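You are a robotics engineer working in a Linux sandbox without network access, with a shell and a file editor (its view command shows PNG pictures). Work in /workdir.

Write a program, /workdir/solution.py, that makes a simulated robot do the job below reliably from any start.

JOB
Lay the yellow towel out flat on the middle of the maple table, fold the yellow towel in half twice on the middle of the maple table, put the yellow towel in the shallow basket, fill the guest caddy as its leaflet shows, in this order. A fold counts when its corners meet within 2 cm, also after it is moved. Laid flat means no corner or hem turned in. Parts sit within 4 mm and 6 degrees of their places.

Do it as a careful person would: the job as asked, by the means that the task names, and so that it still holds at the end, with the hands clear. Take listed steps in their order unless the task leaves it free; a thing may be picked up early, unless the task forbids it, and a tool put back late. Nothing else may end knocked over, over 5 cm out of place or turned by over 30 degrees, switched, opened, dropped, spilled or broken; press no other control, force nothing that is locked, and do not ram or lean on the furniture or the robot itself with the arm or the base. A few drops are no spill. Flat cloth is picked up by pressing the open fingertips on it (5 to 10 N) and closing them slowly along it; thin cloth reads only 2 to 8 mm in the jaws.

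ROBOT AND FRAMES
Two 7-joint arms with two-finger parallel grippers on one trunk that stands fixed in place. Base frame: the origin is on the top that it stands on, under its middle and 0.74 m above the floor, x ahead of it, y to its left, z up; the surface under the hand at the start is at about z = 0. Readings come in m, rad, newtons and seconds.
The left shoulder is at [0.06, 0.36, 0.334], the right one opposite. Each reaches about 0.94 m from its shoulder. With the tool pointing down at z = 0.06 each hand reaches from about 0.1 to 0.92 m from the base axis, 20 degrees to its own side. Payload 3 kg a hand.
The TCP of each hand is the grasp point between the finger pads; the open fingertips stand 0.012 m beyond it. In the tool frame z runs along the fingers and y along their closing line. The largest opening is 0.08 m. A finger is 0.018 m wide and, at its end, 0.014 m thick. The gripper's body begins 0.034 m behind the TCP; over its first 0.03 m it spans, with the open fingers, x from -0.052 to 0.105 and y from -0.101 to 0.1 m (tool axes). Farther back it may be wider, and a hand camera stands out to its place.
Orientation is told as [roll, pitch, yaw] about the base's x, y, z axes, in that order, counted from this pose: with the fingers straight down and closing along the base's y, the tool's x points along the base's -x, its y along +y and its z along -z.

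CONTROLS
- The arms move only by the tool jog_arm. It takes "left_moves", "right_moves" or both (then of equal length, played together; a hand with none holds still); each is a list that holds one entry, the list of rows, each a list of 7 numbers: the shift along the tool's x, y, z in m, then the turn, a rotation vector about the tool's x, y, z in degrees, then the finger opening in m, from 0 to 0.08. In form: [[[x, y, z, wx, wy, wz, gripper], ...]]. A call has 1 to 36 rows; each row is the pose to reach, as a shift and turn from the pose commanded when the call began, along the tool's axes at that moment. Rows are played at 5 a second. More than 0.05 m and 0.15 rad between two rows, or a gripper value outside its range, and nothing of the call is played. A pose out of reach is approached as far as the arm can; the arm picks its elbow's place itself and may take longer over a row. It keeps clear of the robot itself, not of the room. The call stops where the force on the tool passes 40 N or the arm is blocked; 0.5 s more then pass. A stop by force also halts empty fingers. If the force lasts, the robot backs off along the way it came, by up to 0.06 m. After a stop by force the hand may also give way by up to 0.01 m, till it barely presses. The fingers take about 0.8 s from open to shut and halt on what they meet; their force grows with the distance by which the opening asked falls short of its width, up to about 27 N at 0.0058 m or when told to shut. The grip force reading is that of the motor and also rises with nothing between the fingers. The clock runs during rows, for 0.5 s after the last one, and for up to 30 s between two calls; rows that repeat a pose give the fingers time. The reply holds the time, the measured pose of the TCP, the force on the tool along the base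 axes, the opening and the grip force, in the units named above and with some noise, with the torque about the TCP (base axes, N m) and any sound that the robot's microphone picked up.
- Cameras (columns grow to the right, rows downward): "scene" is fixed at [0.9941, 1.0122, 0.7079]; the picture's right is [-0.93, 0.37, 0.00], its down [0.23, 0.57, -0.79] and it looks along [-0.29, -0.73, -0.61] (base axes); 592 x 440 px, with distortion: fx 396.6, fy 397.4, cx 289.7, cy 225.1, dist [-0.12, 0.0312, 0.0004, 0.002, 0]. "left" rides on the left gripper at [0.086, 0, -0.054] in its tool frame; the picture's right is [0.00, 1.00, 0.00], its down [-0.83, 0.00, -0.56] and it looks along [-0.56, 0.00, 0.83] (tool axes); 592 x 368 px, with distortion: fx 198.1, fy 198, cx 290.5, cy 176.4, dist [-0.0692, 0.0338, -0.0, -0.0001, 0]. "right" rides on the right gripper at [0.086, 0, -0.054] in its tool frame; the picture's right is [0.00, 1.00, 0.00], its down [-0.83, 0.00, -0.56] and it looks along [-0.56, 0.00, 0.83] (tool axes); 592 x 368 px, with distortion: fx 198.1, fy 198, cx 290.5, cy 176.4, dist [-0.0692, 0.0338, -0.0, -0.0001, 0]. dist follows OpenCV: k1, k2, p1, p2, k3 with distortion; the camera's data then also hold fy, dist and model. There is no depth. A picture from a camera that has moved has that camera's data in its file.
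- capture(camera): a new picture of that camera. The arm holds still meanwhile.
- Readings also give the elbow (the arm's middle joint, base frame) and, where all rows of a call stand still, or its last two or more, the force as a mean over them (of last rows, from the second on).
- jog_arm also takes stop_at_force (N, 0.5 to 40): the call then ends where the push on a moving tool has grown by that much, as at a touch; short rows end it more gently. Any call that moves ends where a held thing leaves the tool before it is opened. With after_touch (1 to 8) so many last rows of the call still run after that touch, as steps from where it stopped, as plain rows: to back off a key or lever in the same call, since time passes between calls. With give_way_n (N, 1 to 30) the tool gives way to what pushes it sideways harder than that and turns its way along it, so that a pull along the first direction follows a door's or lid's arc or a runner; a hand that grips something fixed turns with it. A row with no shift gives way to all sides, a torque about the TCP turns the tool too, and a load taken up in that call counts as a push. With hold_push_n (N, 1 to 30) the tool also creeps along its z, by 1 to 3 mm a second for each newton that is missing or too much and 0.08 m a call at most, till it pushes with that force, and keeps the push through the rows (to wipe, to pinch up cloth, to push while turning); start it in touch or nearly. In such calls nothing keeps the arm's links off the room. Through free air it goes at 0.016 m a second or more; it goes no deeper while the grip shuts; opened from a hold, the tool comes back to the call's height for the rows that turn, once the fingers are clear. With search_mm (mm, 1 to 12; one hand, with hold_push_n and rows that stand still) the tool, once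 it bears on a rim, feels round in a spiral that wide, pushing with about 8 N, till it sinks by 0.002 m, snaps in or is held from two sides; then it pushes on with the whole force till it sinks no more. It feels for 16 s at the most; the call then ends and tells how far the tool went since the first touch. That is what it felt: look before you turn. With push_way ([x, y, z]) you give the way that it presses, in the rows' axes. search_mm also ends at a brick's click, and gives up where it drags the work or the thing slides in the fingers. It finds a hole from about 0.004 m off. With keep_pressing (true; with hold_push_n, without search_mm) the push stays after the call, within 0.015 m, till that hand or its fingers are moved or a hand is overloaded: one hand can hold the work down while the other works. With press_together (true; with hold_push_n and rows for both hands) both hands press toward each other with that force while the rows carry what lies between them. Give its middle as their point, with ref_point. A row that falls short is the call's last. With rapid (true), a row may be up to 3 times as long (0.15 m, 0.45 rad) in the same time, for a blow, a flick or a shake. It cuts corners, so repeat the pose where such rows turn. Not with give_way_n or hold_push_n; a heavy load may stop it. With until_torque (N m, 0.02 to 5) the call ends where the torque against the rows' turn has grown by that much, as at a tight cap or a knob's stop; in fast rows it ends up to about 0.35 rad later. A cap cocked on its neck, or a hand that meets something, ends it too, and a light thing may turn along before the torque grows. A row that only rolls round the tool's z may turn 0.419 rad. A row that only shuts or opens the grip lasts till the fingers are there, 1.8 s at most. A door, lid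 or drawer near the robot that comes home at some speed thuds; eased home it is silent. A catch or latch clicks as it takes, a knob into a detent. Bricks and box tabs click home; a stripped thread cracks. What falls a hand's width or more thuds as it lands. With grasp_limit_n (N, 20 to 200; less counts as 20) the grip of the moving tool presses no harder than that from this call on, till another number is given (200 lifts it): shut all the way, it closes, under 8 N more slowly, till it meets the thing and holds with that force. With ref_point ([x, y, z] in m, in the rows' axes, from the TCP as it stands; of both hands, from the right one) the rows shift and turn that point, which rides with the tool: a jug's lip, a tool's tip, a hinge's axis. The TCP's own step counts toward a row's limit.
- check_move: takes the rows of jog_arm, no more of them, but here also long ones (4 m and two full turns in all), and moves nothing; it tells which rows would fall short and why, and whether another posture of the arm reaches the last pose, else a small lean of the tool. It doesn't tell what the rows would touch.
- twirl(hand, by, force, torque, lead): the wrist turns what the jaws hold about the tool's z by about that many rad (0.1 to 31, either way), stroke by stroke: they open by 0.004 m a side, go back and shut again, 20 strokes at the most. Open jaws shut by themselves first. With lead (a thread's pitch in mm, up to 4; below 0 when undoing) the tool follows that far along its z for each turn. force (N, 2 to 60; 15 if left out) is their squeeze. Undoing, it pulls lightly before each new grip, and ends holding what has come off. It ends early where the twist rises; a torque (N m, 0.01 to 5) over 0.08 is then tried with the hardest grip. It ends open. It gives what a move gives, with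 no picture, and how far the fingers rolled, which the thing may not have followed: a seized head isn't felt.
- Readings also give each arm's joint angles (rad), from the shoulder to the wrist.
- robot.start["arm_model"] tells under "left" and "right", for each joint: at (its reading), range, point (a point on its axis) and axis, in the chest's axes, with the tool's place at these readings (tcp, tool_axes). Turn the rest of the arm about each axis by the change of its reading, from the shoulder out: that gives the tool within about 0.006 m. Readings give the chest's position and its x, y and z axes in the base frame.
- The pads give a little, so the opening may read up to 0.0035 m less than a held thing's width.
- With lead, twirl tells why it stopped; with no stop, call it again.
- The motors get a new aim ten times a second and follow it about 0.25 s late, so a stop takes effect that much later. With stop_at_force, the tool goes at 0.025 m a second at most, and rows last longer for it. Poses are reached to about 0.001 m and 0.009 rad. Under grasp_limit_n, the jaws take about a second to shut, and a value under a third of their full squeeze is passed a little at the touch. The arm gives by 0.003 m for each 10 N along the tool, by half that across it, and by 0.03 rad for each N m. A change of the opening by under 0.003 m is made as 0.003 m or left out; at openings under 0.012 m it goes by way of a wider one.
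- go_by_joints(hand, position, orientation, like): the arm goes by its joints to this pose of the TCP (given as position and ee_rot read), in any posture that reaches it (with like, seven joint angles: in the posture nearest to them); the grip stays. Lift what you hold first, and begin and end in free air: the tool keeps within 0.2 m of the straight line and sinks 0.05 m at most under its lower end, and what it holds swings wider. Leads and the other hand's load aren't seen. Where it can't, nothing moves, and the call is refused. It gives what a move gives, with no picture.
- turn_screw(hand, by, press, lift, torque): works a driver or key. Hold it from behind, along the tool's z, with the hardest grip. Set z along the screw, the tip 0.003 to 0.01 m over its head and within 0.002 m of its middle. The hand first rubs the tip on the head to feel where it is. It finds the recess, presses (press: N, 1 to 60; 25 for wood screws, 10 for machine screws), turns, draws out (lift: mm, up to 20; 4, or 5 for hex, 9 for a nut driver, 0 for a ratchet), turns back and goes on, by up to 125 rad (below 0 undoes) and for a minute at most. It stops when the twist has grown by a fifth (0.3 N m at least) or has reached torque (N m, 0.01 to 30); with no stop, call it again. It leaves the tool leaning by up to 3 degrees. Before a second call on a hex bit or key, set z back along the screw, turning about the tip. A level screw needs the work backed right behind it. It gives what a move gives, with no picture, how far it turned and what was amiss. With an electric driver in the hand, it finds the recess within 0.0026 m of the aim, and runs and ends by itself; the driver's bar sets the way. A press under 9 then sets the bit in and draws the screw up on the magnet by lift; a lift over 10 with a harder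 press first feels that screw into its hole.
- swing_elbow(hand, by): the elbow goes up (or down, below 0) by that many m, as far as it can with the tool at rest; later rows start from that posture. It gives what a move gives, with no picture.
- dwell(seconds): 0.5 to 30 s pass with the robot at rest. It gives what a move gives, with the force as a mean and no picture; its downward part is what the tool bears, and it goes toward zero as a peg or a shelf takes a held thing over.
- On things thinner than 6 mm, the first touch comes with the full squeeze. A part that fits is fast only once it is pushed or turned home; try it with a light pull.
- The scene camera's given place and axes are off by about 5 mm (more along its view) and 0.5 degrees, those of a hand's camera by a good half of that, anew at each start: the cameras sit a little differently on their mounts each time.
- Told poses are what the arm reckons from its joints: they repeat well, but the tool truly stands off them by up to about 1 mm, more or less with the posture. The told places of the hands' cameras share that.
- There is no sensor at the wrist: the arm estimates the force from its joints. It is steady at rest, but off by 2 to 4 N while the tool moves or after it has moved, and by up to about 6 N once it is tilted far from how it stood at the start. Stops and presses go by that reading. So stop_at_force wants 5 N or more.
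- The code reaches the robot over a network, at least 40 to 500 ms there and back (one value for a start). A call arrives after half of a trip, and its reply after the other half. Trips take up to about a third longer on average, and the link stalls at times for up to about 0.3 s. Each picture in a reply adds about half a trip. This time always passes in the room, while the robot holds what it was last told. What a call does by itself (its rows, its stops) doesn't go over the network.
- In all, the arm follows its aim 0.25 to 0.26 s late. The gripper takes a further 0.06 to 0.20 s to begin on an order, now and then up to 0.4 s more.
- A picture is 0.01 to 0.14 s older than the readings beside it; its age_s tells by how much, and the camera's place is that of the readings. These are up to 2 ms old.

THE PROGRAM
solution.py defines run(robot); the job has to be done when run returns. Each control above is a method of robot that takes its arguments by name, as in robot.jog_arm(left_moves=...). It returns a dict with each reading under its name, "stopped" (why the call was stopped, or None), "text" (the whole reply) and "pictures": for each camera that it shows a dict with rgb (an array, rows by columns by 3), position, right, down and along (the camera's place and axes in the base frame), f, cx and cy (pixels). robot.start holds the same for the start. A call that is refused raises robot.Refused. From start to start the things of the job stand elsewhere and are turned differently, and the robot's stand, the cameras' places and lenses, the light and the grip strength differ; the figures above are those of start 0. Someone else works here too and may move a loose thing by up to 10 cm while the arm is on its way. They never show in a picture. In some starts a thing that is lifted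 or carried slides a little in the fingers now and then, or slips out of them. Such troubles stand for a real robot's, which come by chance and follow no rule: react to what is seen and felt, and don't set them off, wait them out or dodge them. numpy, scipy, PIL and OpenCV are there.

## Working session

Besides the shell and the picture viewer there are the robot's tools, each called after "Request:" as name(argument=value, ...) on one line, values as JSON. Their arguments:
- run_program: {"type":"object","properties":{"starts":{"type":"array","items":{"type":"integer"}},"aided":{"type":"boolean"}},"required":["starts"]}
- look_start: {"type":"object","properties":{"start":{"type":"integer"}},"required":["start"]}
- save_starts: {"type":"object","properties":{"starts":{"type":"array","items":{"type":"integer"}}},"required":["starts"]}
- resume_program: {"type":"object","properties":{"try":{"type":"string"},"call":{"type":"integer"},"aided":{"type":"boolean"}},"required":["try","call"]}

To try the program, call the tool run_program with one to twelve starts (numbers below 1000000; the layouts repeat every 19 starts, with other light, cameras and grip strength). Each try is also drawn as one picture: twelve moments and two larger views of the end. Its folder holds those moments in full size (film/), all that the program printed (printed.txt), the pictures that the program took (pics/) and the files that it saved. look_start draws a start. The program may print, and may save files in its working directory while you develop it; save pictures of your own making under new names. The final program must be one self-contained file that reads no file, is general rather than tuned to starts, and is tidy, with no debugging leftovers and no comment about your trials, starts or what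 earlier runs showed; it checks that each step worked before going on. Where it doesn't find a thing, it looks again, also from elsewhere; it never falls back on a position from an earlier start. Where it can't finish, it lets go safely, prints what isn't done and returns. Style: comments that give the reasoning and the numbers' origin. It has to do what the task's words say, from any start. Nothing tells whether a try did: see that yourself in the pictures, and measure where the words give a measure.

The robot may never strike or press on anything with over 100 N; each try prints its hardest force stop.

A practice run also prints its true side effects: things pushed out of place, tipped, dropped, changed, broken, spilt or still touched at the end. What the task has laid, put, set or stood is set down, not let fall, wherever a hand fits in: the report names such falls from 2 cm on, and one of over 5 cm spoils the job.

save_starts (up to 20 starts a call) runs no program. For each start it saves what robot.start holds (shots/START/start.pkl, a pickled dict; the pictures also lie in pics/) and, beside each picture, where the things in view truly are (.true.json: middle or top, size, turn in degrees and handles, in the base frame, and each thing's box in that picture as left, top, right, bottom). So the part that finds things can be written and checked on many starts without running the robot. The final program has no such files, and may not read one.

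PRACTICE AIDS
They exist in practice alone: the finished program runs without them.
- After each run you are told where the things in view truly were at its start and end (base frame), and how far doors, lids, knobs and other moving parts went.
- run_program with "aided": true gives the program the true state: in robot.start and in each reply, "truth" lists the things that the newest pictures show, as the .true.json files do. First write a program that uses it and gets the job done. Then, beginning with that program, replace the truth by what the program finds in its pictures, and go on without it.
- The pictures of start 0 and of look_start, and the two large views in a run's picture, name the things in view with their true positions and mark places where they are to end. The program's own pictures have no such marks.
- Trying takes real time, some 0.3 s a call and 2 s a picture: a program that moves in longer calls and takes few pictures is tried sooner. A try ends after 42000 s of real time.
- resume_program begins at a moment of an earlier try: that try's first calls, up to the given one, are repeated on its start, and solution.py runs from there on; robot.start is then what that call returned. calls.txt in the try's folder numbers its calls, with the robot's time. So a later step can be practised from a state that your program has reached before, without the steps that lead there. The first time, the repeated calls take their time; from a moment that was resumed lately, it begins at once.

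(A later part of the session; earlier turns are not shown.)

```bash
cd /workdir; sed -n 420,490p src/5_towel.py; cat src/7_job.py; cat src/3_common.py; cat src/4_room.py
```

```text
        self.together(over((0.16, 0.15), (0.12, 0.12)), step=0.03)
        self.together(over((0.06, 0.085), (0.025, 0.058), (0.005, 0.043), (-0.015, low)), step=0.014)
        stack(self, 'down ', aim + 90)  #DBG
        if not all(map(self.holds, HANDS)):
            raise Trouble("the towel slid out of the fingers")
        self.unpinch(HANDS, kind, way(aim + 90))
        stack(self, 'open ', aim + 90); self.ends0 = self.ends - basket.angle  #DBG
        self.box, self.crease = box, aim + 90 - basket.angle

    def pat(self, box, aim):
        """Presses down the pleat that the pinch has left beside the crease."""
        robot, spot = self.robot, box.middle + (box.half[1] - 0.045) * way(aim)
        robot.travel({LEFT: Pose(at(spot, 0.1), pointing(nearest(aim, robot.mid_yaw(LEFT, spot), 180)), WIDE)})
        robot.go(LEFT, Pose(at(spot, 0.06)))
        robot.go(LEFT, Pose(at(spot, 0.036)), step=0.005, stop_at_force=8)
        self.lift([LEFT], 0.08)
        stack(self, 'pat  ', aim)  #DBG

    def check_stowed(self):
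        """The towel must have its old length, and no layer may stick out.  What is left of the
        pleat may take 35 mm of its width; that does not move the corners."""
        basket, z = self.room.find_basket_again(), BASKET_FLOOR + 4 * LAYER - 0.003
        self.ends = self.ends0 + self.room.basket.angle  #DBG
        for pats in range(3):
            box, flaw, pictures = self.measure(basket.middle, z, 25)
            aim = nearest(box.angle + 90, basket.angle + self.crease, 180)
            longer, wider = 2 * (box.half - self.box.half)
            note('smooth', (box.half - self.box.half) * 2000, flaw * 1000, (box.middle - basket.middle) * 1000, 'ledge', ledge(pictures, box, aim + 180, z) * 1000)  #DBG
            if wider > -0.008 or pats == 2:
                break
            self.pat(box, aim)
        if abs(longer) > 0.014 or not -0.035 < wider < 0.014 or ledge(pictures, box, aim + 180, z) > 0.0185:
            raise Trouble("the towel's corners no longer meet")
        if basket.gap(box.corners()).max() > -0.008:
            raise Trouble("the towel does not lie within the basket")

    def take_out(self):
        """Brings the towel back to the table if any of it lies in the basket."""
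        basket = self.room.find_basket_again()
        _, outline = self.look(basket.middle, 0.02)
        spots = basket.place(Sheet(np.zeros(2), (0.08, 0.07), 0.01).xy.reshape(-1, 2))
        depths = depth_in(outline, spots)
        if depths.max() > -0.01:
            spot = spots[depths.argmax()]
            yaw = nearest(basket.angle + 90, self.robot.mid_yaw(LEFT, spot), 180)
            self.pinch({LEFT: Pose(at(spot, 0.04), pointing(yaw))}, STACK[4])
            self.lift([LEFT], 0.25)
            self.set_down()

    def run(self):
        """One go at the towel's three steps.  After a mishap that leaves the towel as it was,
        only that step is repeated."""
        if self.done >= 2:
            self.take_out()
            self.room.clear()
        self.done = 0
        self.spread()
        self.box, self.done = Box(self.middle, 90, TOWEL_HALF - [0.004, 0]), 1
        for layers in (1, 2):
            persist(lambda layers=layers: self.fold(layers), self.set_down)
        self.box, self.done = persist(lambda: self.inspect(4), self.set_down, 2), 2
        self.room.offer_basket(self.box)
        persist(self.stow, self.set_down)
        self.room.return_basket()
        persist(self.check_stowed, self.set_down, 2)
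        self.done = 3

# ------------------------------------------------------------------------------ the job

STEPS = "lay the towel out flat", "fold it twice", "put it in the basket", "fill the guest caddy"


def give_up(robot, room, towel):
    """Leaves the room as tidy as it can; one part that fails does not hold up the next."""
    steps = [towel.set_down] if towel and towel.done < 3 else []
    if room:
        steps += [lambda: retreat(robot), room.return_caddy, room.return_basket]
    for step in steps:
        try:
            step()
        except MISHAPS as trouble:
            tell(trouble)


def run(link):
    robot = Robot(link)
    room = towel = None
    try:
        room = persist(lambda: Room(robot), lambda: retreat(robot))
        persist(room.clear, lambda: retreat(robot))
        towel = Towel(robot, room)
        persist(towel.run, towel.set_down, 6)
        persist(room.return_caddy, lambda: retreat(robot))
        Filling(robot, room.y_mid).run()
        print("Done: the towel lies folded in the basket and the caddy is filled.")
    except MISHAPS as trouble:
        print(f"Giving up, as {trouble}.  Not done: {'; '.join(STEPS[towel.done if towel else 0:])}.")
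        give_up(robot, room, towel)
    report(robot, 'END')  #DBG
    try:
        retreat(robot)
    except Trouble as trouble:
        tell(trouble)

# ------------------------------------------------------------------------------ looking round

def other(hand):
    return LEFT if hand == RIGHT else RIGHT


def parked(hand):
    """A pose on the hand's own side, above everything and out of the other's way."""
    return Pose(np.array([0.42, 0.52 if hand == LEFT else -0.52, 0.33]), pointing(0))


def hand_underside(opening):
    """Points of the faces of the hand that come down on things, in the tool frame."""
    jaw = opening / 2
    faces = [(-0.02, 0.02, 0, 0.102, 0.034), (-0.03, 0.03, 0, 0.102, 0.08),  # body
             (-0.053, -0.03, 0, 0.018, 0.043), (0.075, 0.11, 0, 0.02, 0.048),  # plug, camera
             (0.03, 0.075, 0, 0.02, 0.062),  # the camera's stalk
             (-0.01, 0.01, jaw, jaw + 0.014, -0.012), (-0.01, 0.01, jaw, jaw + 0.026, 0.012)]
    half = np.array([(x, y, -height) for x0, x1, y0, y1, height in faces
                     for x in np.linspace(x0, x1, 4) for y in np.linspace(y0, y1, 2 + int((y1 - y0) / 0.01))])
    return np.vstack([half, half * [1, -1, 1]])


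def search(robot, hand, finder, name, xy, height, tilt=15):
    """Looks for a thing from above a place, and then from places round it."""
    for shift, yaw in ((0, 0), 0), ((0.05, -0.13), 20), ((0.05, 0.13), -20), ((-0.08, 0), 0):
        robot.travel({hand: overhead(np.add(xy, shift), height, yaw, tilt, None)})
        found = finder(robot.look(hand))
        if found is not None:
            return found
    raise Trouble(f"the {name} is not to be seen")


def retreat(robot):
    """Takes both hands straight up and then to their own sides."""
    for hand in HANDS:
        robot.go(hand, Pose(at(robot.point(hand), max(robot.point(hand)[2], 0.22))))
    for hand in sorted(HANDS, key=lambda h: np.linalg.norm(robot.point(h) - parked(h).point)):
        robot.travel({hand: parked(hand)})


def tell(trouble):
    print(f"Trouble: {trouble}.")
    note(f"Trouble: {trouble}.", '' if isinstance(trouble, Trouble) else __import__('traceback').format_exc())  #DBG


def persist(step, recover, tries=3):
    """Runs a step until it works, making the robot safe after each failure."""
    for left in reversed(range(tries)):
        try:
            return step()
        except MISHAPS as trouble:
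            tell(trouble)
            recover()
            if not left:
                raise

# ------------------------------------------------------------------------------ making room

# A wall that the fingers straddle to slide a thing: its middle and the hand's yaw in the
# thing's frame, the TCP's height, the wall's thickness and the jaws' opening.
Handle = namedtuple("Handle", "xy yaw z thickness opening")
BASKET_HANDLES = [Handle(np.array([x, y]), 0, 0.038, 0.013, 0.04)
                  for x in (0, -0.05, 0.05) for y in (-0.1115, 0.1115)]
CADDY_HANDLE = Handle(np.array([-0.0045, -0.027]), 90, 0.02, 0.029, 0.046)  # between dish and cup


def between(start, goal, bulge=(0, 0, 0)):
    """A smooth way from one pose of a thing to another; halfway it is off by bulge."""
    t = np.linspace(0, 1, 17)[:, None]
    ends = [np.r_[box.middle, box.angle] for box in (start, goal)]
    states = ends[0] + t * (ends[1] - ends[0]) + 4 * t * (1 - t) * np.array(bulge)
    return [Box(state[:2], state[2], start.half) for state in states]


def stands_at(box, goal):
    return np.linalg.norm(box.middle - goal.middle) < 0.02 and abs(nearest(box.angle - goal.angle, 0)) < 7


class Room:
    """Where things stand.  The gap between basket and caddy is narrower than the towel is
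    long, so the basket is slid back for a while, and the caddy aside if need be."""

    def __init__(self, robot):
        self.robot = robot
        self.homes = {}  # where things stood before the robot first moved them
        robot.travel({RIGHT: parked(RIGHT)})
        heap = search(robot, LEFT, find_outline, "towel", (0.48, 0.2), 0.45)
        self.y_mid = (heap[:, 1].min() + heap[:, 1].max()) / 2 - 0.01  # it was dropped in the middle
        self.basket = self.see_basket((0.51, self.y_mid + 0.26))
        self.edge = find_front_edge(robot.look(LEFT)) + 0.004  # the bevel makes it read short
        robot.travel({LEFT: overhead((0.43, self.y_mid + 0.42), 0.42, 0, 24)})
        base = robot.arm[LEFT].shoulder[:2] + 0.09 * circle(24)
        self.fixed = np.vstack([find_tub(robot.look(LEFT)), base])
        self.tray = search(robot, RIGHT, find_tray, "tray", (0.48, self.y_mid - 0.32), 0.42)
        self.caddy = self.see_caddy()
        note('room', self.y_mid, self.edge, self.basket[:2], self.tray[:2], self.caddy[:2], self.fixed[:-24].min(0), self.fixed[:-24].max(0))  #DBG

    def see_basket(self, xy):
        return search(self.robot, LEFT, find_basket, "basket", (max(xy[0] - 0.03, 0.36), xy[1]), 0.45, 22 if xy[0] < 0.4 else 15)

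    def see_caddy(self):
        return search(self.robot, RIGHT, lambda picture: find_caddy(picture, RECESSED), "caddy",
                      (0.5, self.y_mid - 0.32), 0.42)

    def parking_places(self):
        """The basket's poses across the table, turned either way, as far back as there is room."""
        boxes = [Box(np.array([x, self.y_mid + dy]), 90.0, self.basket.half)
                 for x in np.arange(0.221, 0.4, 0.005) for dy in np.arange(0.34, 0.19, -0.02)]
        box = next((box for box in boxes if box.gap(self.fixed).min() > 0.012), None)
        if box is None:
            raise Trouble("there is no place for the basket to wait")
        return [box._replace(angle=nearest(90, self.basket.angle + turn, 180)) for turn in (-45, 45)]

    def plan(self, goals, cloth):
        """The way and the handle that keep basket and fingers clearest of fixed things and,
        counting less, of the cloth.  Close to its base the arm would fold up."""
        shoulder, options = self.robot.arm[LEFT].shoulder[:2], []
        bulges = product(np.arange(-0.09, 0.1, 0.03), np.arange(-0.06, 0.07, 0.03), range(-40, 41, 20))
        for goal, bulge in product(goals, bulges):
            path = between(self.basket, goal, bulge)
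            hard, soft = (np.minimum([box.gap(points).min() for box in path], 0.015) for points in (self.fixed, cloth))
            merit = 3 * hard.min() + hard.mean() + soft.mean() - np.abs(bulge) @ [0.01, 0.01, 2e-5]
            options.append((merit, path))
        choices = []
        for (merit, path), handle in product(sorted(options, key=lambda o: -o[0])[:120], BASKET_HANDLES):
            spots = np.array([box.place(handle.xy) for box in path])
            outer = [box.place(handle.xy * [1, 1.25]) for box in (path[0], path[-1])]
            finger = min(np.linalg.norm(np.vstack([self.fixed, cloth]) - spot, axis=1).min() for spot in outer)
            folded = max(0.34 - np.linalg.norm(spots - shoulder, axis=1).min(), 0)
            choices.append((merit + min(finger, 0.03) - folded - 0.05 * abs(handle.xy[0]), path, handle))
        return max(choices, key=lambda c: c[0])[1:]

    def slide(self, name, path, handle):
        """The left hand slides a thing along the table, so that it cannot fall.  Returns the
        pose of the path to which it got."""
        robot, half = self.robot, path[len(path) // 2]
        yaw = nearest(half.angle + handle.yaw, robot.mid_yaw(LEFT, half.place(handle.xy)), 180) - half.angle
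        poses = [Pose(at(box.place(handle.xy), handle.z), pointing(box.angle + yaw)) for box in path]
        robot.travel({RIGHT: parked(RIGHT)})
        robot.travel({LEFT: Pose(at(poses[0].point, 0.16), poses[0].axes, handle.opening)})
        try:
            robot.go(LEFT, Pose(poses[0].point + UP * 0.03), step=0.03)
            if robot.go(LEFT, poses[0], step=0.005, stop_at_force=10):
                raise Trouble(f"a finger landed on the {name}")
            robot.go(LEFT, Pose(None, None, 0.0), rest=3)
            note('slide grip', robot.width(LEFT), robot.force(LEFT))  #DBG
            if abs(robot.width(LEFT) - handle.thickness) > 0.007:
                raise Trouble(f"the fingers missed the wall of the {name}")
            self.homes.setdefault(name, path[0])
            robot.go(LEFT, *poses[1:], step=0.025)
        except Trouble as trouble:
            tell(trouble)
        robot.go(LEFT, Pose(None, None, handle.opening), rest=2)
        robot.go(LEFT, Pose(at(robot.point(LEFT), 0.16)))
        return min(path, key=lambda box: np.linalg.norm(box.place(handle.xy) - robot.point(LEFT)[:2]))

    def find_basket_again(self):
        """Both ends of the basket look alike, so its angle is carried on from look to look."""
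        seen = self.see_basket(self.basket.middle)
        self.basket = seen._replace(angle=nearest(seen.angle, self.basket.angle, 180))
        return self.basket

    def shift_basket(self, goals, cloth):
        """Looks and slides until the basket stands at one of these poses."""
        for _ in range(5):
            self.find_basket_again()
            note('basket now', self.basket[:2], goals[0][:2], self.robot.now['time'])  #DBG
            if any(stands_at(self.basket, goal) for goal in goals):
                return
            self.basket = self.slide("basket", *self.plan(goals, cloth))
        raise Trouble("the basket cannot be slid to its place")

    def shift_caddy(self, choose_goal):
        """Likewise for the caddy, whose goal may depend on where it is found."""
        for _ in range(5):
            self.robot.travel({LEFT: parked(LEFT)})
            self.caddy = self.see_caddy()
            goal = choose_goal(self.caddy)
            note('caddy now', self.caddy[:2], goal[:2])  #DBG
            if stands_at(self.caddy, goal):
                return
            goal = goal._replace(angle=nearest(goal.angle, self.caddy.angle))
            self.slide("caddy", between(self.caddy, goal)[::4], CADDY_HANDLE)
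        raise Trouble("the caddy cannot be slid to its place")

    def clear(self):
        """Makes room for the towel.  The right hand works no farther left than y = 0.16,
        so the caddy has to end well short of that."""
        def out_of_the_way(caddy):
            reach = caddy.corners()[:, 1].max()
            return caddy._replace(middle=caddy.middle - [0, reach - 0.05]) if reach > 0.085 else caddy
        heap = search(self.robot, LEFT, find_outline, "towel", (0.52, self.y_mid), 0.4)
        self.shift_basket(self.parking_places(), heap[::5])
        if not stands_at(self.caddy, out_of_the_way(self.caddy)):
            self.shift_caddy(out_of_the_way)

    def offer_basket(self, towel):
        """Slides the basket to where both hands reach it, just behind the folded towel.  Set
        askew, it is nearer to the right arm and less close under the left one.  It keeps as
        far from the leaflet, which the right wrist has to pass, as that arm's reach allows."""
        angle, spare = 65, np.interp(self.y_mid, [0.18, 0.33], [0.06, 0])
        leaflet = np.array([self.tray.corners()[:, 0].min(), self.y_mid])  # its left front corner at the most
        local = [leaflet @ way(angle) + BASKET_HALF[0] + spare,
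                 (towel.corners() @ way(angle + 90)).max() + BASKET_HALF[1] + 0.02]
        goal = Box(spin(angle) @ local, nearest(angle, self.basket.angle, 180), self.basket.half)
        self.shift_basket([goal], towel.outline())

    def return_basket(self):
        if "basket" in self.homes:
            self.shift_basket([self.homes["basket"]], self.fixed)

    def return_caddy(self):
        if "caddy" in self.homes:
            self.shift_caddy(lambda _: self.homes["caddy"])

    def clearance(self, points):
        """How far these points stay from the table, the basket, the caddy, the tray and the
        bottles in its back row."""
        back = self.tray.middle - 0.039 * way(nearest(self.tray.angle + 90, 0, 180))
        things = ((self.basket, BASKET_RIM), (self.caddy, CADDY_TOP), (self.tray, 0.026),
                  (Box(back, self.tray.angle, np.array([0.095, 0.017])), 0.084))
        return min(np.maximum(box.gap(points[:, :2]), points[:, 2] - top).min() for box, top in things)
```

```bash
cd /workdir; cat src/6_caddy.py; cat build.py; cat dev/dbg.py; cat dev/m_tip.py; cat dev/m_nocaddy.py
```

```text
# ------------------------------------------------------------------------------ the caddy

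CARRY = 0.1  # a carried part's foot passes over the bottles, whose caps reach to 0.084


def aside(point, axes):
    """The TCP's place, level with a point, from which the camera looks most steeply down on
    what stands below that point without losing it over the picture's top edge."""
    return point - (0.06 + 0.15 * axes[2, 0]) * at(unit(axes[:2, 0]), 0)


class Filling:
    """Brings the parts from the tray into the caddy, one hand doing all."""

    def __init__(self, robot, y_mid):
        self.robot, self.y_mid, self.hand = robot, y_mid, RIGHT
        self.caddy, self.tray, self.places, self.seated = None, None, {}, []

    def empty(self):
        return [part for part in RECESSED if part not in self.seated]

    def view(self, point, axes, grip=None):
        self.robot.travel({self.hand: Pose(point, axes, grip)})
        return self.robot.look(self.hand)

    def orbit(self, xy, height, yaws):
        """Pictures of a place from several sides.  Yaws are counted towards the other arm,
        the way in which the wrist turns farthest."""
        side, pictures = 1 if self.hand == RIGHT else -1, []
        for yaw in sorted(yaws, reverse=self.robot.axes(self.hand)[1, 1] < 0):
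            pictures.append(self.view(*self.robot.reach(self.hand, at(xy, height), side * yaw, WIDE)))
        return pictures

    def survey(self, finder, name):
        return search(self.robot, self.hand, finder, name, (0.48, self.y_mid - 0.32), 0.42, 10)

    def prepare(self):
        """Finds the caddy, gives the job to the nearer hand, and measures how that hand's
        camera sits on its mount: the recesses must come out alike from all sides."""
        self.caddy = self.survey(lambda picture: find_caddy(picture, self.empty()), "caddy")
        self.hand = LEFT if self.caddy.middle[1] > 0 else RIGHT
        self.robot.travel({other(self.hand): parked(other(self.hand))})
        middle = self.caddy.middle
        pictures = self.orbit(middle - [0.09, 0], 0.21, [0]) + self.orbit(middle, 0.15, [0, 90, 180])
        caddy = find_caddy(pictures[-1], self.empty()) or self.caddy
        self.caddy, share, mount = fit_caddy(pictures, caddy, self.empty(), np.zeros(6))
        note('calibrated', self.hand, self.caddy.middle, self.caddy.angle, share, mount * 1000)  #DBG
        if share < 0.6:
            raise Trouble("the caddy's recesses are not where its outline puts them")
        self.robot.mount[self.hand] = mount

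    def take_stock(self, wanted):
        """Finds the parts that are still to be brought: on the tray, and if the wanted one
        is not there, on the table and the caddy, where it may have slipped or been moved."""
        self.tray, self.places, fallen = self.survey(find_tray, "tray"), {}, []
        for middle, span, feet in ((self.tray.middle, 0.13, [TRAY_FLOOR]),
                                   (self.caddy.middle, 0.13, [0.003, CADDY_TOP]),
                                   (self.tray.middle + [0.04, 0.13], 0.15, [0.0]),
                                   (self.tray.middle + [0.04, -0.13], 0.15, [0.0])):
            pictures = self.orbit(middle, 0.19, [0, 180])
            for part, foot in product(PARTS, feet):
                if part not in self.seated and part not in self.places:
                    place = find_part(pictures, part, middle, span, foot)
                    if place is not None:
                        self.places[part] = place
            if wanted in self.places:
                return
            fallen.append(find_fallen(pictures, wanted, middle, 0.2))
        merit, lying = max(fallen, key=lambda found: found[0])
        note('fallen', *['%.2f' % f[0] for f in fallen], lying[:2])  #DBG
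        if merit < 0.1 or wanted.height < 0.06:
            raise Trouble(f"the {wanted.name} does not stand anywhere in sight")
        self.stand_up(wanted, lying.middle)

    def seat(self, part):
        return at(self.caddy.place(part.seat[:2]), part.seat[2])

    def room(self, part, foot, axes):
        """How far the hand stays from other things when it holds a part at this place."""
        point, arm = foot + UP * part.hold, self.robot.arm[self.hand]
        if not all(0.245 < arm.stretch(p, axes) < 0.695 for p in (point, aside(point + UP * CARRY, axes))):
            return -1.0
        points = point + hand_underside(2 * part.radius + 0.014) @ axes.T
        standing = {**self.places, **{p: self.seat(p) for p in self.seated if p is not DISH}}
        gaps = [np.maximum(np.linalg.norm(points[:, :2] - place[:2], axis=1) - p.radius,
                           points[:, 2] - place[2] - p.height).min()
                for p, place in standing.items() if p is not part]
        # The leaflet stands behind the tray and leans back by 3 in 4.
        leaflet = self.tray.corners()[:, 0].min() - 0.015
        return min(gaps + [0.8 * (points[:, 0] + 0.75 * points[:, 2] - leaflet).min(), 0.008])

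    def choose_grip(self, part):
        """Tool axes for taking and for seating a part.  It is round, so the two yaws are
        free; the tilt must be the same.  Room counts first, then little turning."""
        spots, options = (self.places[part], self.seat(part)), []
        now = bearing(self.robot.axes(self.hand)[:, 1]) - 90
        for tilt in (0, -12, 12):
            rooms = [{yaw: self.room(part, spot, pointing(yaw, tilt))
                      for yaw in self.robot.yaws(self.hand, spot)} for spot in spots]
            for (take, a), (put, b) in product(rooms[0].items(), rooms[1].items()):
                effort = 20 * abs(tilt) + abs(put - take) + abs(nearest(now, take) - take)
                options.append((min(a, b) + 0.2 * (a + b) - 1e-5 * effort, take, put, tilt, a, b))
        _, take, put, tilt, *rooms = max(options)
        note(part.name, 'grip', take, put, tilt, np.array(rooms) * 1000)  #DBG
        if min(rooms) < -0.002:
            raise Trouble(f"there is no room for the hand round the {part.name}")
        return pointing(take, tilt), pointing(put, tilt)

    def lower(self, point, axes):
        """Across at the present height, then straight down, the last bit slowly."""
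        robot, hand = self.robot, self.hand
        robot.go(hand, Pose(at(point, robot.point(hand)[2]), axes), Pose(point + UP * 0.01),
                 Pose(point + UP * 0.003), Pose(point), step=0.025)

    def rise(self, height=CARRY + 0.025):
        point = self.robot.point(self.hand)
        if point[2] < height:
            self.robot.go(self.hand, Pose(at(point, height)), step=0.03)

    def holds(self, part):
        return (self.robot.grip[self.hand] == 0
                and -0.005 < self.robot.width(self.hand) - 2 * part.radius < 0.003)

    def measure(self, part, place, axes):
        """A part's place from two sides of the spot over it, ending right above it."""
        above = at(place, CARRY + 0.025)
        pictures = [self.view(aside(above + UP * 0.02, axes), axes, 2 * part.radius + 0.014),
                    self.view(above, axes)]
        found, share = fit_rim(pictures, place, part.rim)
        note('  measured', share, (found - place) * 1000)  #DBG
        if share < 0.4:
            raise Trouble(f"the {part.name} does not stand where it should")
        return found

    def close_on(self, part):
        self.robot.go(self.hand, Pose(None, None, 0.0), rest=3, grasp_limit_n=20)
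        if not self.holds(part):
            raise Trouble(f"the fingers did not close on the {part.name}")

    def take(self, part, axes):
        """Grips a part and returns where its foot is in the tool frame."""
        robot, hand = self.robot, self.hand
        place = self.places[part] = self.measure(part, self.places[part], axes)
        self.lower(place + UP * part.hold, axes)
        self.close_on(part)
        foot = (place - robot.point(hand)) @ robot.axes(hand) * [1, 0, 1]  # the jaws centre it in y
        self.rise(CARRY + part.hold)
        return foot

    def sight_seat(self, part, axes):
        """With the part in the hand, measures where its seat is now."""
        for _ in range(3):
            seat = self.seat(part)
            picture = self.view(aside(at(seat, CARRY + part.hold), axes), axes)
            _, share, _ = fit_caddy([picture], self.caddy, self.empty())
            rim = DISH.rim if part is SOAP else Rim(0.01, RED, ((part.radius + PLAY, 1),))
            found, own_share = fit_rim([picture], at(seat, DISH.seat[2]), rim)
            note('  seat', share, own_share, (found - seat)[:2] * 1000)  #DBG
            if share > 0.3 and own_share > 0.4:
                self.caddy = self.caddy._replace(middle=self.caddy.middle + (found - seat)[:2])
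                return self.seat(part)
            self.find_caddy_again()
        raise Trouble(f"the seat of the {part.name} cannot be made out")

    def find_caddy_again(self):
        angles = self.caddy.angle + np.arange(-42, 43, 6)
        self.caddy = self.survey(lambda picture: find_caddy(picture, self.empty(), angles), "caddy")

    def set_down(self, point, axes, stir=0.0):
        """Feels down to 3 mm below a point and returns how far above it the tool ended.
        Aim and grip are together about as uncertain as the play in a recess, so the tool may
        stir in a small circle while the foot passes the rim, 10 mm over the floor."""
        self.lower(point + UP * 0.013, axes)
        spiral = [point + at(stir * way(60 * row), 0.012 - 0.0004 * row) for row in range(18 if stir else 0)]
        self.robot.go(self.hand, *(Pose(p, axes) for p in spiral + [point + UP * 0.004, point - UP * 0.003]),
                      step=0.0025, stop_at_force=10)
        note('  down', (self.robot.point(self.hand) - point) * 1000, self.robot.force(self.hand))  #DBG
        return self.robot.point(self.hand)[2] - point[2]

    def let_go(self, part):
        self.robot.go(self.hand, Pose(None, None, 2 * part.radius + 0.014), rest=2)
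        self.rise()

    def sight_fallen(self, part, xy):
        """A fallen part's box, pointing from its foot to its top."""
        robot = self.robot
        merit, lying = find_fallen(self.orbit(xy, 0.17, [0, 180]), part, xy, 0.11)
        note('  lying', merit, lying[:2])  #DBG
        truth(self.robot, part, 'lying')  #DBG
        if merit < 0.3:
            raise Trouble(f"the {part.name} does not lie where it should")

        def foot_contrast(box):
            centre = robot.mid_yaw(self.hand, xy)
            yaw = np.clip(nearest(box.angle, centre), centre - 145, centre + 145)
            picture = self.view(*robot.reach(self.hand, at(box.middle - 0.06 * way(yaw), 0.13), yaw))
            note('  end', box.angle, end_contrast(picture, box))  #DBG
            return end_contrast(picture, box)
        return min(lying, lying._replace(angle=lying.angle + 180), key=foot_contrast) if part is CUP else lying

    def take_fallen(self, part, xy, axes):
        """Grips a lying part 3 mm over its axis, which keeps the fingertips off the table."""
        self.robot.travel({self.hand: Pose(at(xy, 0.15), axes, 2 * part.radius + 0.018)})
        self.set_down(at(xy, part.radius + 0.006), axes)
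        self.close_on(part)
        self.rise()

    def lay_clear(self, part, lying, goal):
        """Moves a fallen part to another lying pose, by the grip that has the most room."""
        arm, options = self.robot.arm[self.hand], [(-1.0,)]
        foot = at(lying.middle, part.radius + 0.003 - part.hold)  # of a standing part gripped as high
        for turn, tilt in product((0, 180), (0, 15, -15, 30, 45)):
            if all(arm.posture(at(box.middle, 0.1), pointing(box.angle + turn, tilt)) is not None for box in (lying, goal)):
                options.append((self.room(part, foot, pointing(lying.angle + turn, tilt)), -abs(tilt) - turn, turn, tilt))
        note('  lay clear', max(options), goal[:2])  #DBG
        if max(options)[0] < -0.002:
            raise Trouble(f"there is no room for the hand round the {part.name}")
        turn, tilt = max(options)[2:]
        self.take_fallen(part, lying.middle, pointing(lying.angle + turn, tilt))
        put = pointing(goal.angle + turn, tilt)
        self.robot.travel({self.hand: Pose(at(goal.middle, CARRY + 0.025), put)})
        self.set_down(at(goal.middle, part.radius + 0.004), put)
        self.let_go(part)

    def stand_up(self, part, xy):
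        """A fallen part is first laid on the free table beside the tray, across the arm's way.
        There the hand takes it leaning 50 degrees over its top; swung to 40 degrees on the
        other side, which just keeps the camera off the table, it holds the part upright."""
        shoulder, y = self.robot.arm[self.hand].shoulder[:2], self.tray.middle[1] + 0.23
        spot = np.array([min(shoulder[0] + np.sqrt(0.71 ** 2 - (y - shoulder[1]) ** 2), 0.54), y])
        goal = Box(spot, bearing(spot - shoulder) + (90 if self.hand == RIGHT else -90), None)
        for _ in range(4):
            lying = self.sight_fallen(part, xy)
            if stands_at(lying, goal):
                break
            self.lay_clear(part, lying, goal)
            xy = spot
        else:
            raise Trouble(f"the {part.name} does not stay where it is laid")
        xy, upright = lying.place([part.hold - part.height / 2, 0]), pointing(lying.angle, -40)
        self.take_fallen(part, xy, pointing(lying.angle, 50))
        self.robot.go(self.hand, Pose(None, upright))
        self.set_down(at(xy, part.hold - 0.001), upright)
        self.let_go(part)
        self.rise(0.16)
        truth(self.robot, part, 'stood')  #DBG
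        place = find_part(self.orbit(xy, 0.19, [0, 180]), part, xy, 0.06, 0.0)
        if place is None:
            raise Trouble(f"the {part.name} did not come to stand")
        self.places[part] = place

    def bring(self, part):
        if part not in self.places:
            self.take_stock(part)
        take, put = self.choose_grip(part)
        foot = self.take(part, take)
        try:
            seat = self.sight_seat(part, put)
            short = self.set_down(seat - put @ foot, put, 0.0 if part is SOAP else 0.002)
            if short > 0.0025 or not self.holds(part):
                raise Trouble(f"the {part.name} did not go down into its seat")
        except Trouble:
            # It caught on the rim or slid in the fingers.  On its old spot it stands level
            # again, ready for a fresh grip.
            if self.holds(part):
                self.rise(CARRY + part.hold)
                self.robot.travel({self.hand: Pose(at(self.places[part], CARRY + part.hold), take)})
                self.set_down(self.places[part] - take @ foot, take)
            raise
        self.let_go(part)
        del self.places[part]
        off = self.measure(part, seat, put) - seat
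        truth(self.robot, part, 'seated')  #DBG
        if np.linalg.norm(off[:2]) > 0.005 or abs(off[2]) > 0.003:  # stirring shifts the caddy by 2 mm
            raise Trouble(f"the {part.name} does not sit in its place")
        self.seated.append(part)

    def run(self):
        persist(self.prepare, self.rise)
        for part in PARTS:
            def recover(part=part):
                truth(self.robot, part, 'trouble')  #DBG
                self.let_go(part)
                self.places = {}
            persist(lambda part=part: self.bring(part), recover, 6)
"""python3 build.py final | python3 build.py dev/m_xxx.py (development main)"""
import sys,glob,re
parts=[open(f).read() for f in sorted(glob.glob('/workdir/src/*.py'))]
s='\n'.join(parts)
if sys.argv[1]=='final':
    s=''.join(l for l in s.splitlines(True) if not l.rstrip().endswith('#DBG'))
else:
    s+=open('/workdir/dev/dbg.py').read()
    if sys.argv[1]!='debug': s+='\n\n'+open('/workdir/'+sys.argv[1]).read()
compile(s,'solution.py','exec')
open('/workdir/solution.py','w').write(s)
import symtable,builtins,ast
top=symtable.symtable(s,'s','exec'); known={x.get_name() for x in top.get_symbols() if x.is_assigned() or x.is_imported() or x.is_namespace()}|set(dir(builtins))
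used=set()
def walk(t):
    for x in t.get_symbols():
        if x.is_referenced() and (x.is_global() or t is top):
            used.add(x.get_name())
            if x.get_name() not in known: print('UNDEFINED',x.get_name(),'in',t.get_name())
    for c in t.get_children(): walk(c)
walk(top)
tree=ast.parse(s); attrs={n.attr for n in ast.walk(tree) if isinstance(n,ast.Attribute)}
defs={n.name for c in ast.walk(tree) if isinstance(c,ast.ClassDef) for n in c.body if isinstance(n,ast.FunctionDef)}
stored={n.attr for n in ast.walk(tree) if isinstance(n,ast.Attribute) and isinstance(n.ctx,ast.Store)}
for n in ast.walk(tree):
    if isinstance(n,ast.Attribute) and isinstance(n.value,ast.Name) and n.value.id in('self','robot') and n.attr not in defs|stored|{'middle','angle','half','start'}: print('UNKNOWN attr',n.attr,n.lineno)
if sys.argv[1]=='final': print('unused',known-used-set(dir(builtins))-{'run'},{d for d in defs-attrs if not d.startswith('__')})
print(len(s.splitlines()),'lines')


# ---- debugging helpers (development builds only)
import time as _time
_T0=_time.time()
np.set_printoptions(precision=3, suppress=True, linewidth=200)
def _f(a):
    if isinstance(a,float): return '%.4g'%a
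    if isinstance(a,np.ndarray): return str(a.round(1 if np.abs(a).max()>2 else 3).tolist()).replace(' ','')
    return str(a)
_LOG=[]
def note(*a):
    with open('log.txt','a') as f: f.write(' '.join(map(_f,a))+'\n')
def say(*a):
    note(*a); print(*map(_f,a),flush=True)
_N={'shampoo':'mini shampoo','body wash':'mini body wash','lotion':'mini lotion','candle':'votive candle','dish':'round guest dish','soap':'round guest soap','cup':'guest cup'}
def things(robot,cam='scene'):
    if 'truth' not in robot.link.start: return {}
    t=robot.link.capture(camera=cam)['truth']; t=t['things'] if isinstance(t,dict) else t
    return {x['name']:x for x in t}
def truth(robot,part,tag):
    for h in HANDS:
        if robot.point(h)[2]<0.2:
            t=things(robot,h).get(_N[part.name])
            if t: note('  T',tag,'t=%.0f'%robot.now['time'],(np.array(t['centre'])-robot.point(h))*1000,t['centre'],t['foot_top_z'],t['tilt'])
def true_y(link):
    t=link.start['truth']; t=t['things'] if isinstance(t,dict) else t
    return [x for x in t if x['name']=='middle of the maple table'][0]['top'][1]
def report(robot,tag,outline=None):
    t=None
    if 'truth' in robot.link.start: t=things(robot,'scene').get('yellow towel') or things(robot,LEFT).get('yellow towel')
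    extra=''
    if outline is not None:
        b,fl=fit_cloth(outline); extra='a%.2f %.0fx%.0f@%.0f,%.0f,%.0f f%.0f'%(share_open(outline),*(b.half*2000),*(b.middle*1000),b.angle,fl*1000)
    note(tag,'t=%.0f/%.0f'%(robot.now['time'],_time.time()-_T0),extra,*( [str((np.array(t['own_corners'])*1000).round().astype(int).tolist()).replace(' ',''),t['lies_open'],_gap(t)] if t else []))
def _gap(t):
    C=np.array(t['own_corners'])*1000; c=C[:,:2]; d=np.linalg.norm(c[:,None]-c,axis=-1)
    if d.max()<90:
        return 'GAP4 %.0f'%d.max()
    pairs=min(((0,1),(2,3)),((0,3),(1,2)),key=lambda p:max(d[p[0]],d[p[1]]))
    if max(d[p] for p in pairs)<70:
        return 'GAP2 '+' '.join(str((C[max(p,key=lambda i:C[i,2])]-C[min(p,key=lambda i:C[i,2])])[:2].round().astype(int).tolist()).replace(' ','') for p in pairs)
    return ''
Robot.force=lambda self,hand: np.array(self.now[hand+"_contact_force"])
class _TimeUp(Exception): pass
_call=Robot.call
def _capped(self,control,**k):
    if self.now['time']>_CAP and 'truth' in self.link.start: raise _TimeUp
    return _call(self,control,**k)
Robot.call=_capped; _CAP=900; _run=run
def run(link):
    try: _run(link)
    except _TimeUp: say('TIME UP')

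def stack(towel,tag,lead):
    robot=towel.robot
    if 'truth' not in robot.link.start: return note('S',tag,robot.width(LEFT)*1e3)
    t=things(robot,'scene').get('yellow towel') or things(robot,LEFT).get('yellow towel')
    if not t: return
    C=np.array(t['own_corners'])*1000
    if tag=='start' and getattr(towel,'order',None) is None:
        o=np.argsort(C[:,2]); t_,h=o[3],o[2]
        if (t_-h)%2==0: h=o[1]
        towel.order=[(h+2)%4,(t_+2)%4,h,t_]
    C=C[towel.order]; m=C[1:3,:2].mean(0); v=-way(lead); u=way(lead+90); u=u*np.sign(u@way(towel.ends)); I=lambda a:' '.join('%3d'%round(x) for x in a)
    p=(robot.point(LEFT) if tag=='pat  ' else (robot.point(LEFT)+robot.point(RIGHT))/2)*1000; towel.gap=np.linalg.norm(C[:,None,:2]-C[:,:2],axis=-1).max()
    note('S %s out %s | along %s | z %s | gap %.0f | in %s tcp %.1f w %.1f %.1f open %.2f t=%.0f'%(tag,I((C[:,:2]-m)@v),I((C[:,:2]-m)@u),I(C[:,2]),towel.gap,I([(m-p[:2])@u,(m-p[:2])@v]),p[2],robot.width(LEFT)*1e3,robot.width(RIGHT)*1e3,t['lies_open'],robot.now['time']))
_CAP=880
def _main(link):
    robot=Robot(link)
    rng=np.random.default_rng(int(abs(link.start['right_position'][0])*1e4+abs(link.start['left_position'][1])*1e7+link.start['pictures']['scene']['position'][0]*1e9)%2**31)
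    room=persist(lambda: Room(robot), lambda: retreat(robot))
    persist(room.clear, lambda: retreat(robot))
    towel=Towel(robot,room)
    try: towel.run()
    except MISHAPS as trouble:
        tell(trouble); towel.set_down()
    report(robot,'END')
    persist(room.return_caddy, lambda: retreat(robot))
    f=Filling(robot,room.y_mid)
    persist(f.prepare,f.rise)
    part=[CUP,CUP,CUP,PARTS[0],PARTS[0],PARTS[1],PARTS[2]][rng.integers(7)]
    f.take_stock(part)
    take,put=f.choose_grip(part)
    foot=f.take(part,take)
    t=rng.uniform(.35,.9); xy=f.places[part][:2]*(1-t)+f.seat(part)[:2]*t
    yaw=robot.yaw(f.hand)
    robot.travel({f.hand:Pose(at(xy,.145),pointing(yaw,rng.choice([-28,28]),0))})
    robot.go(f.hand,Pose(None,None,WIDE),rest=6)
    note('TIPPED',part.name,xy,'t=%.0f'%robot.now['time'])
    truth(robot,part,'dropped')
    f.places={}
    def recover():
        truth(robot,part,'trouble'); f.let_go(part); f.places={}
    try:
        persist(lambda:f.bring(part),recover,4); say('RECOVERED',part.name,robot.now['time'])
    except MISHAPS as trouble: say('NOT RECOVERED',part.name,trouble)
def run(link):
    try: _main(link)
    except _TimeUp: say('TIME UP')
_CAP=720
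Filling.run=lambda self:None
Room.return_caddy=lambda self:None
```

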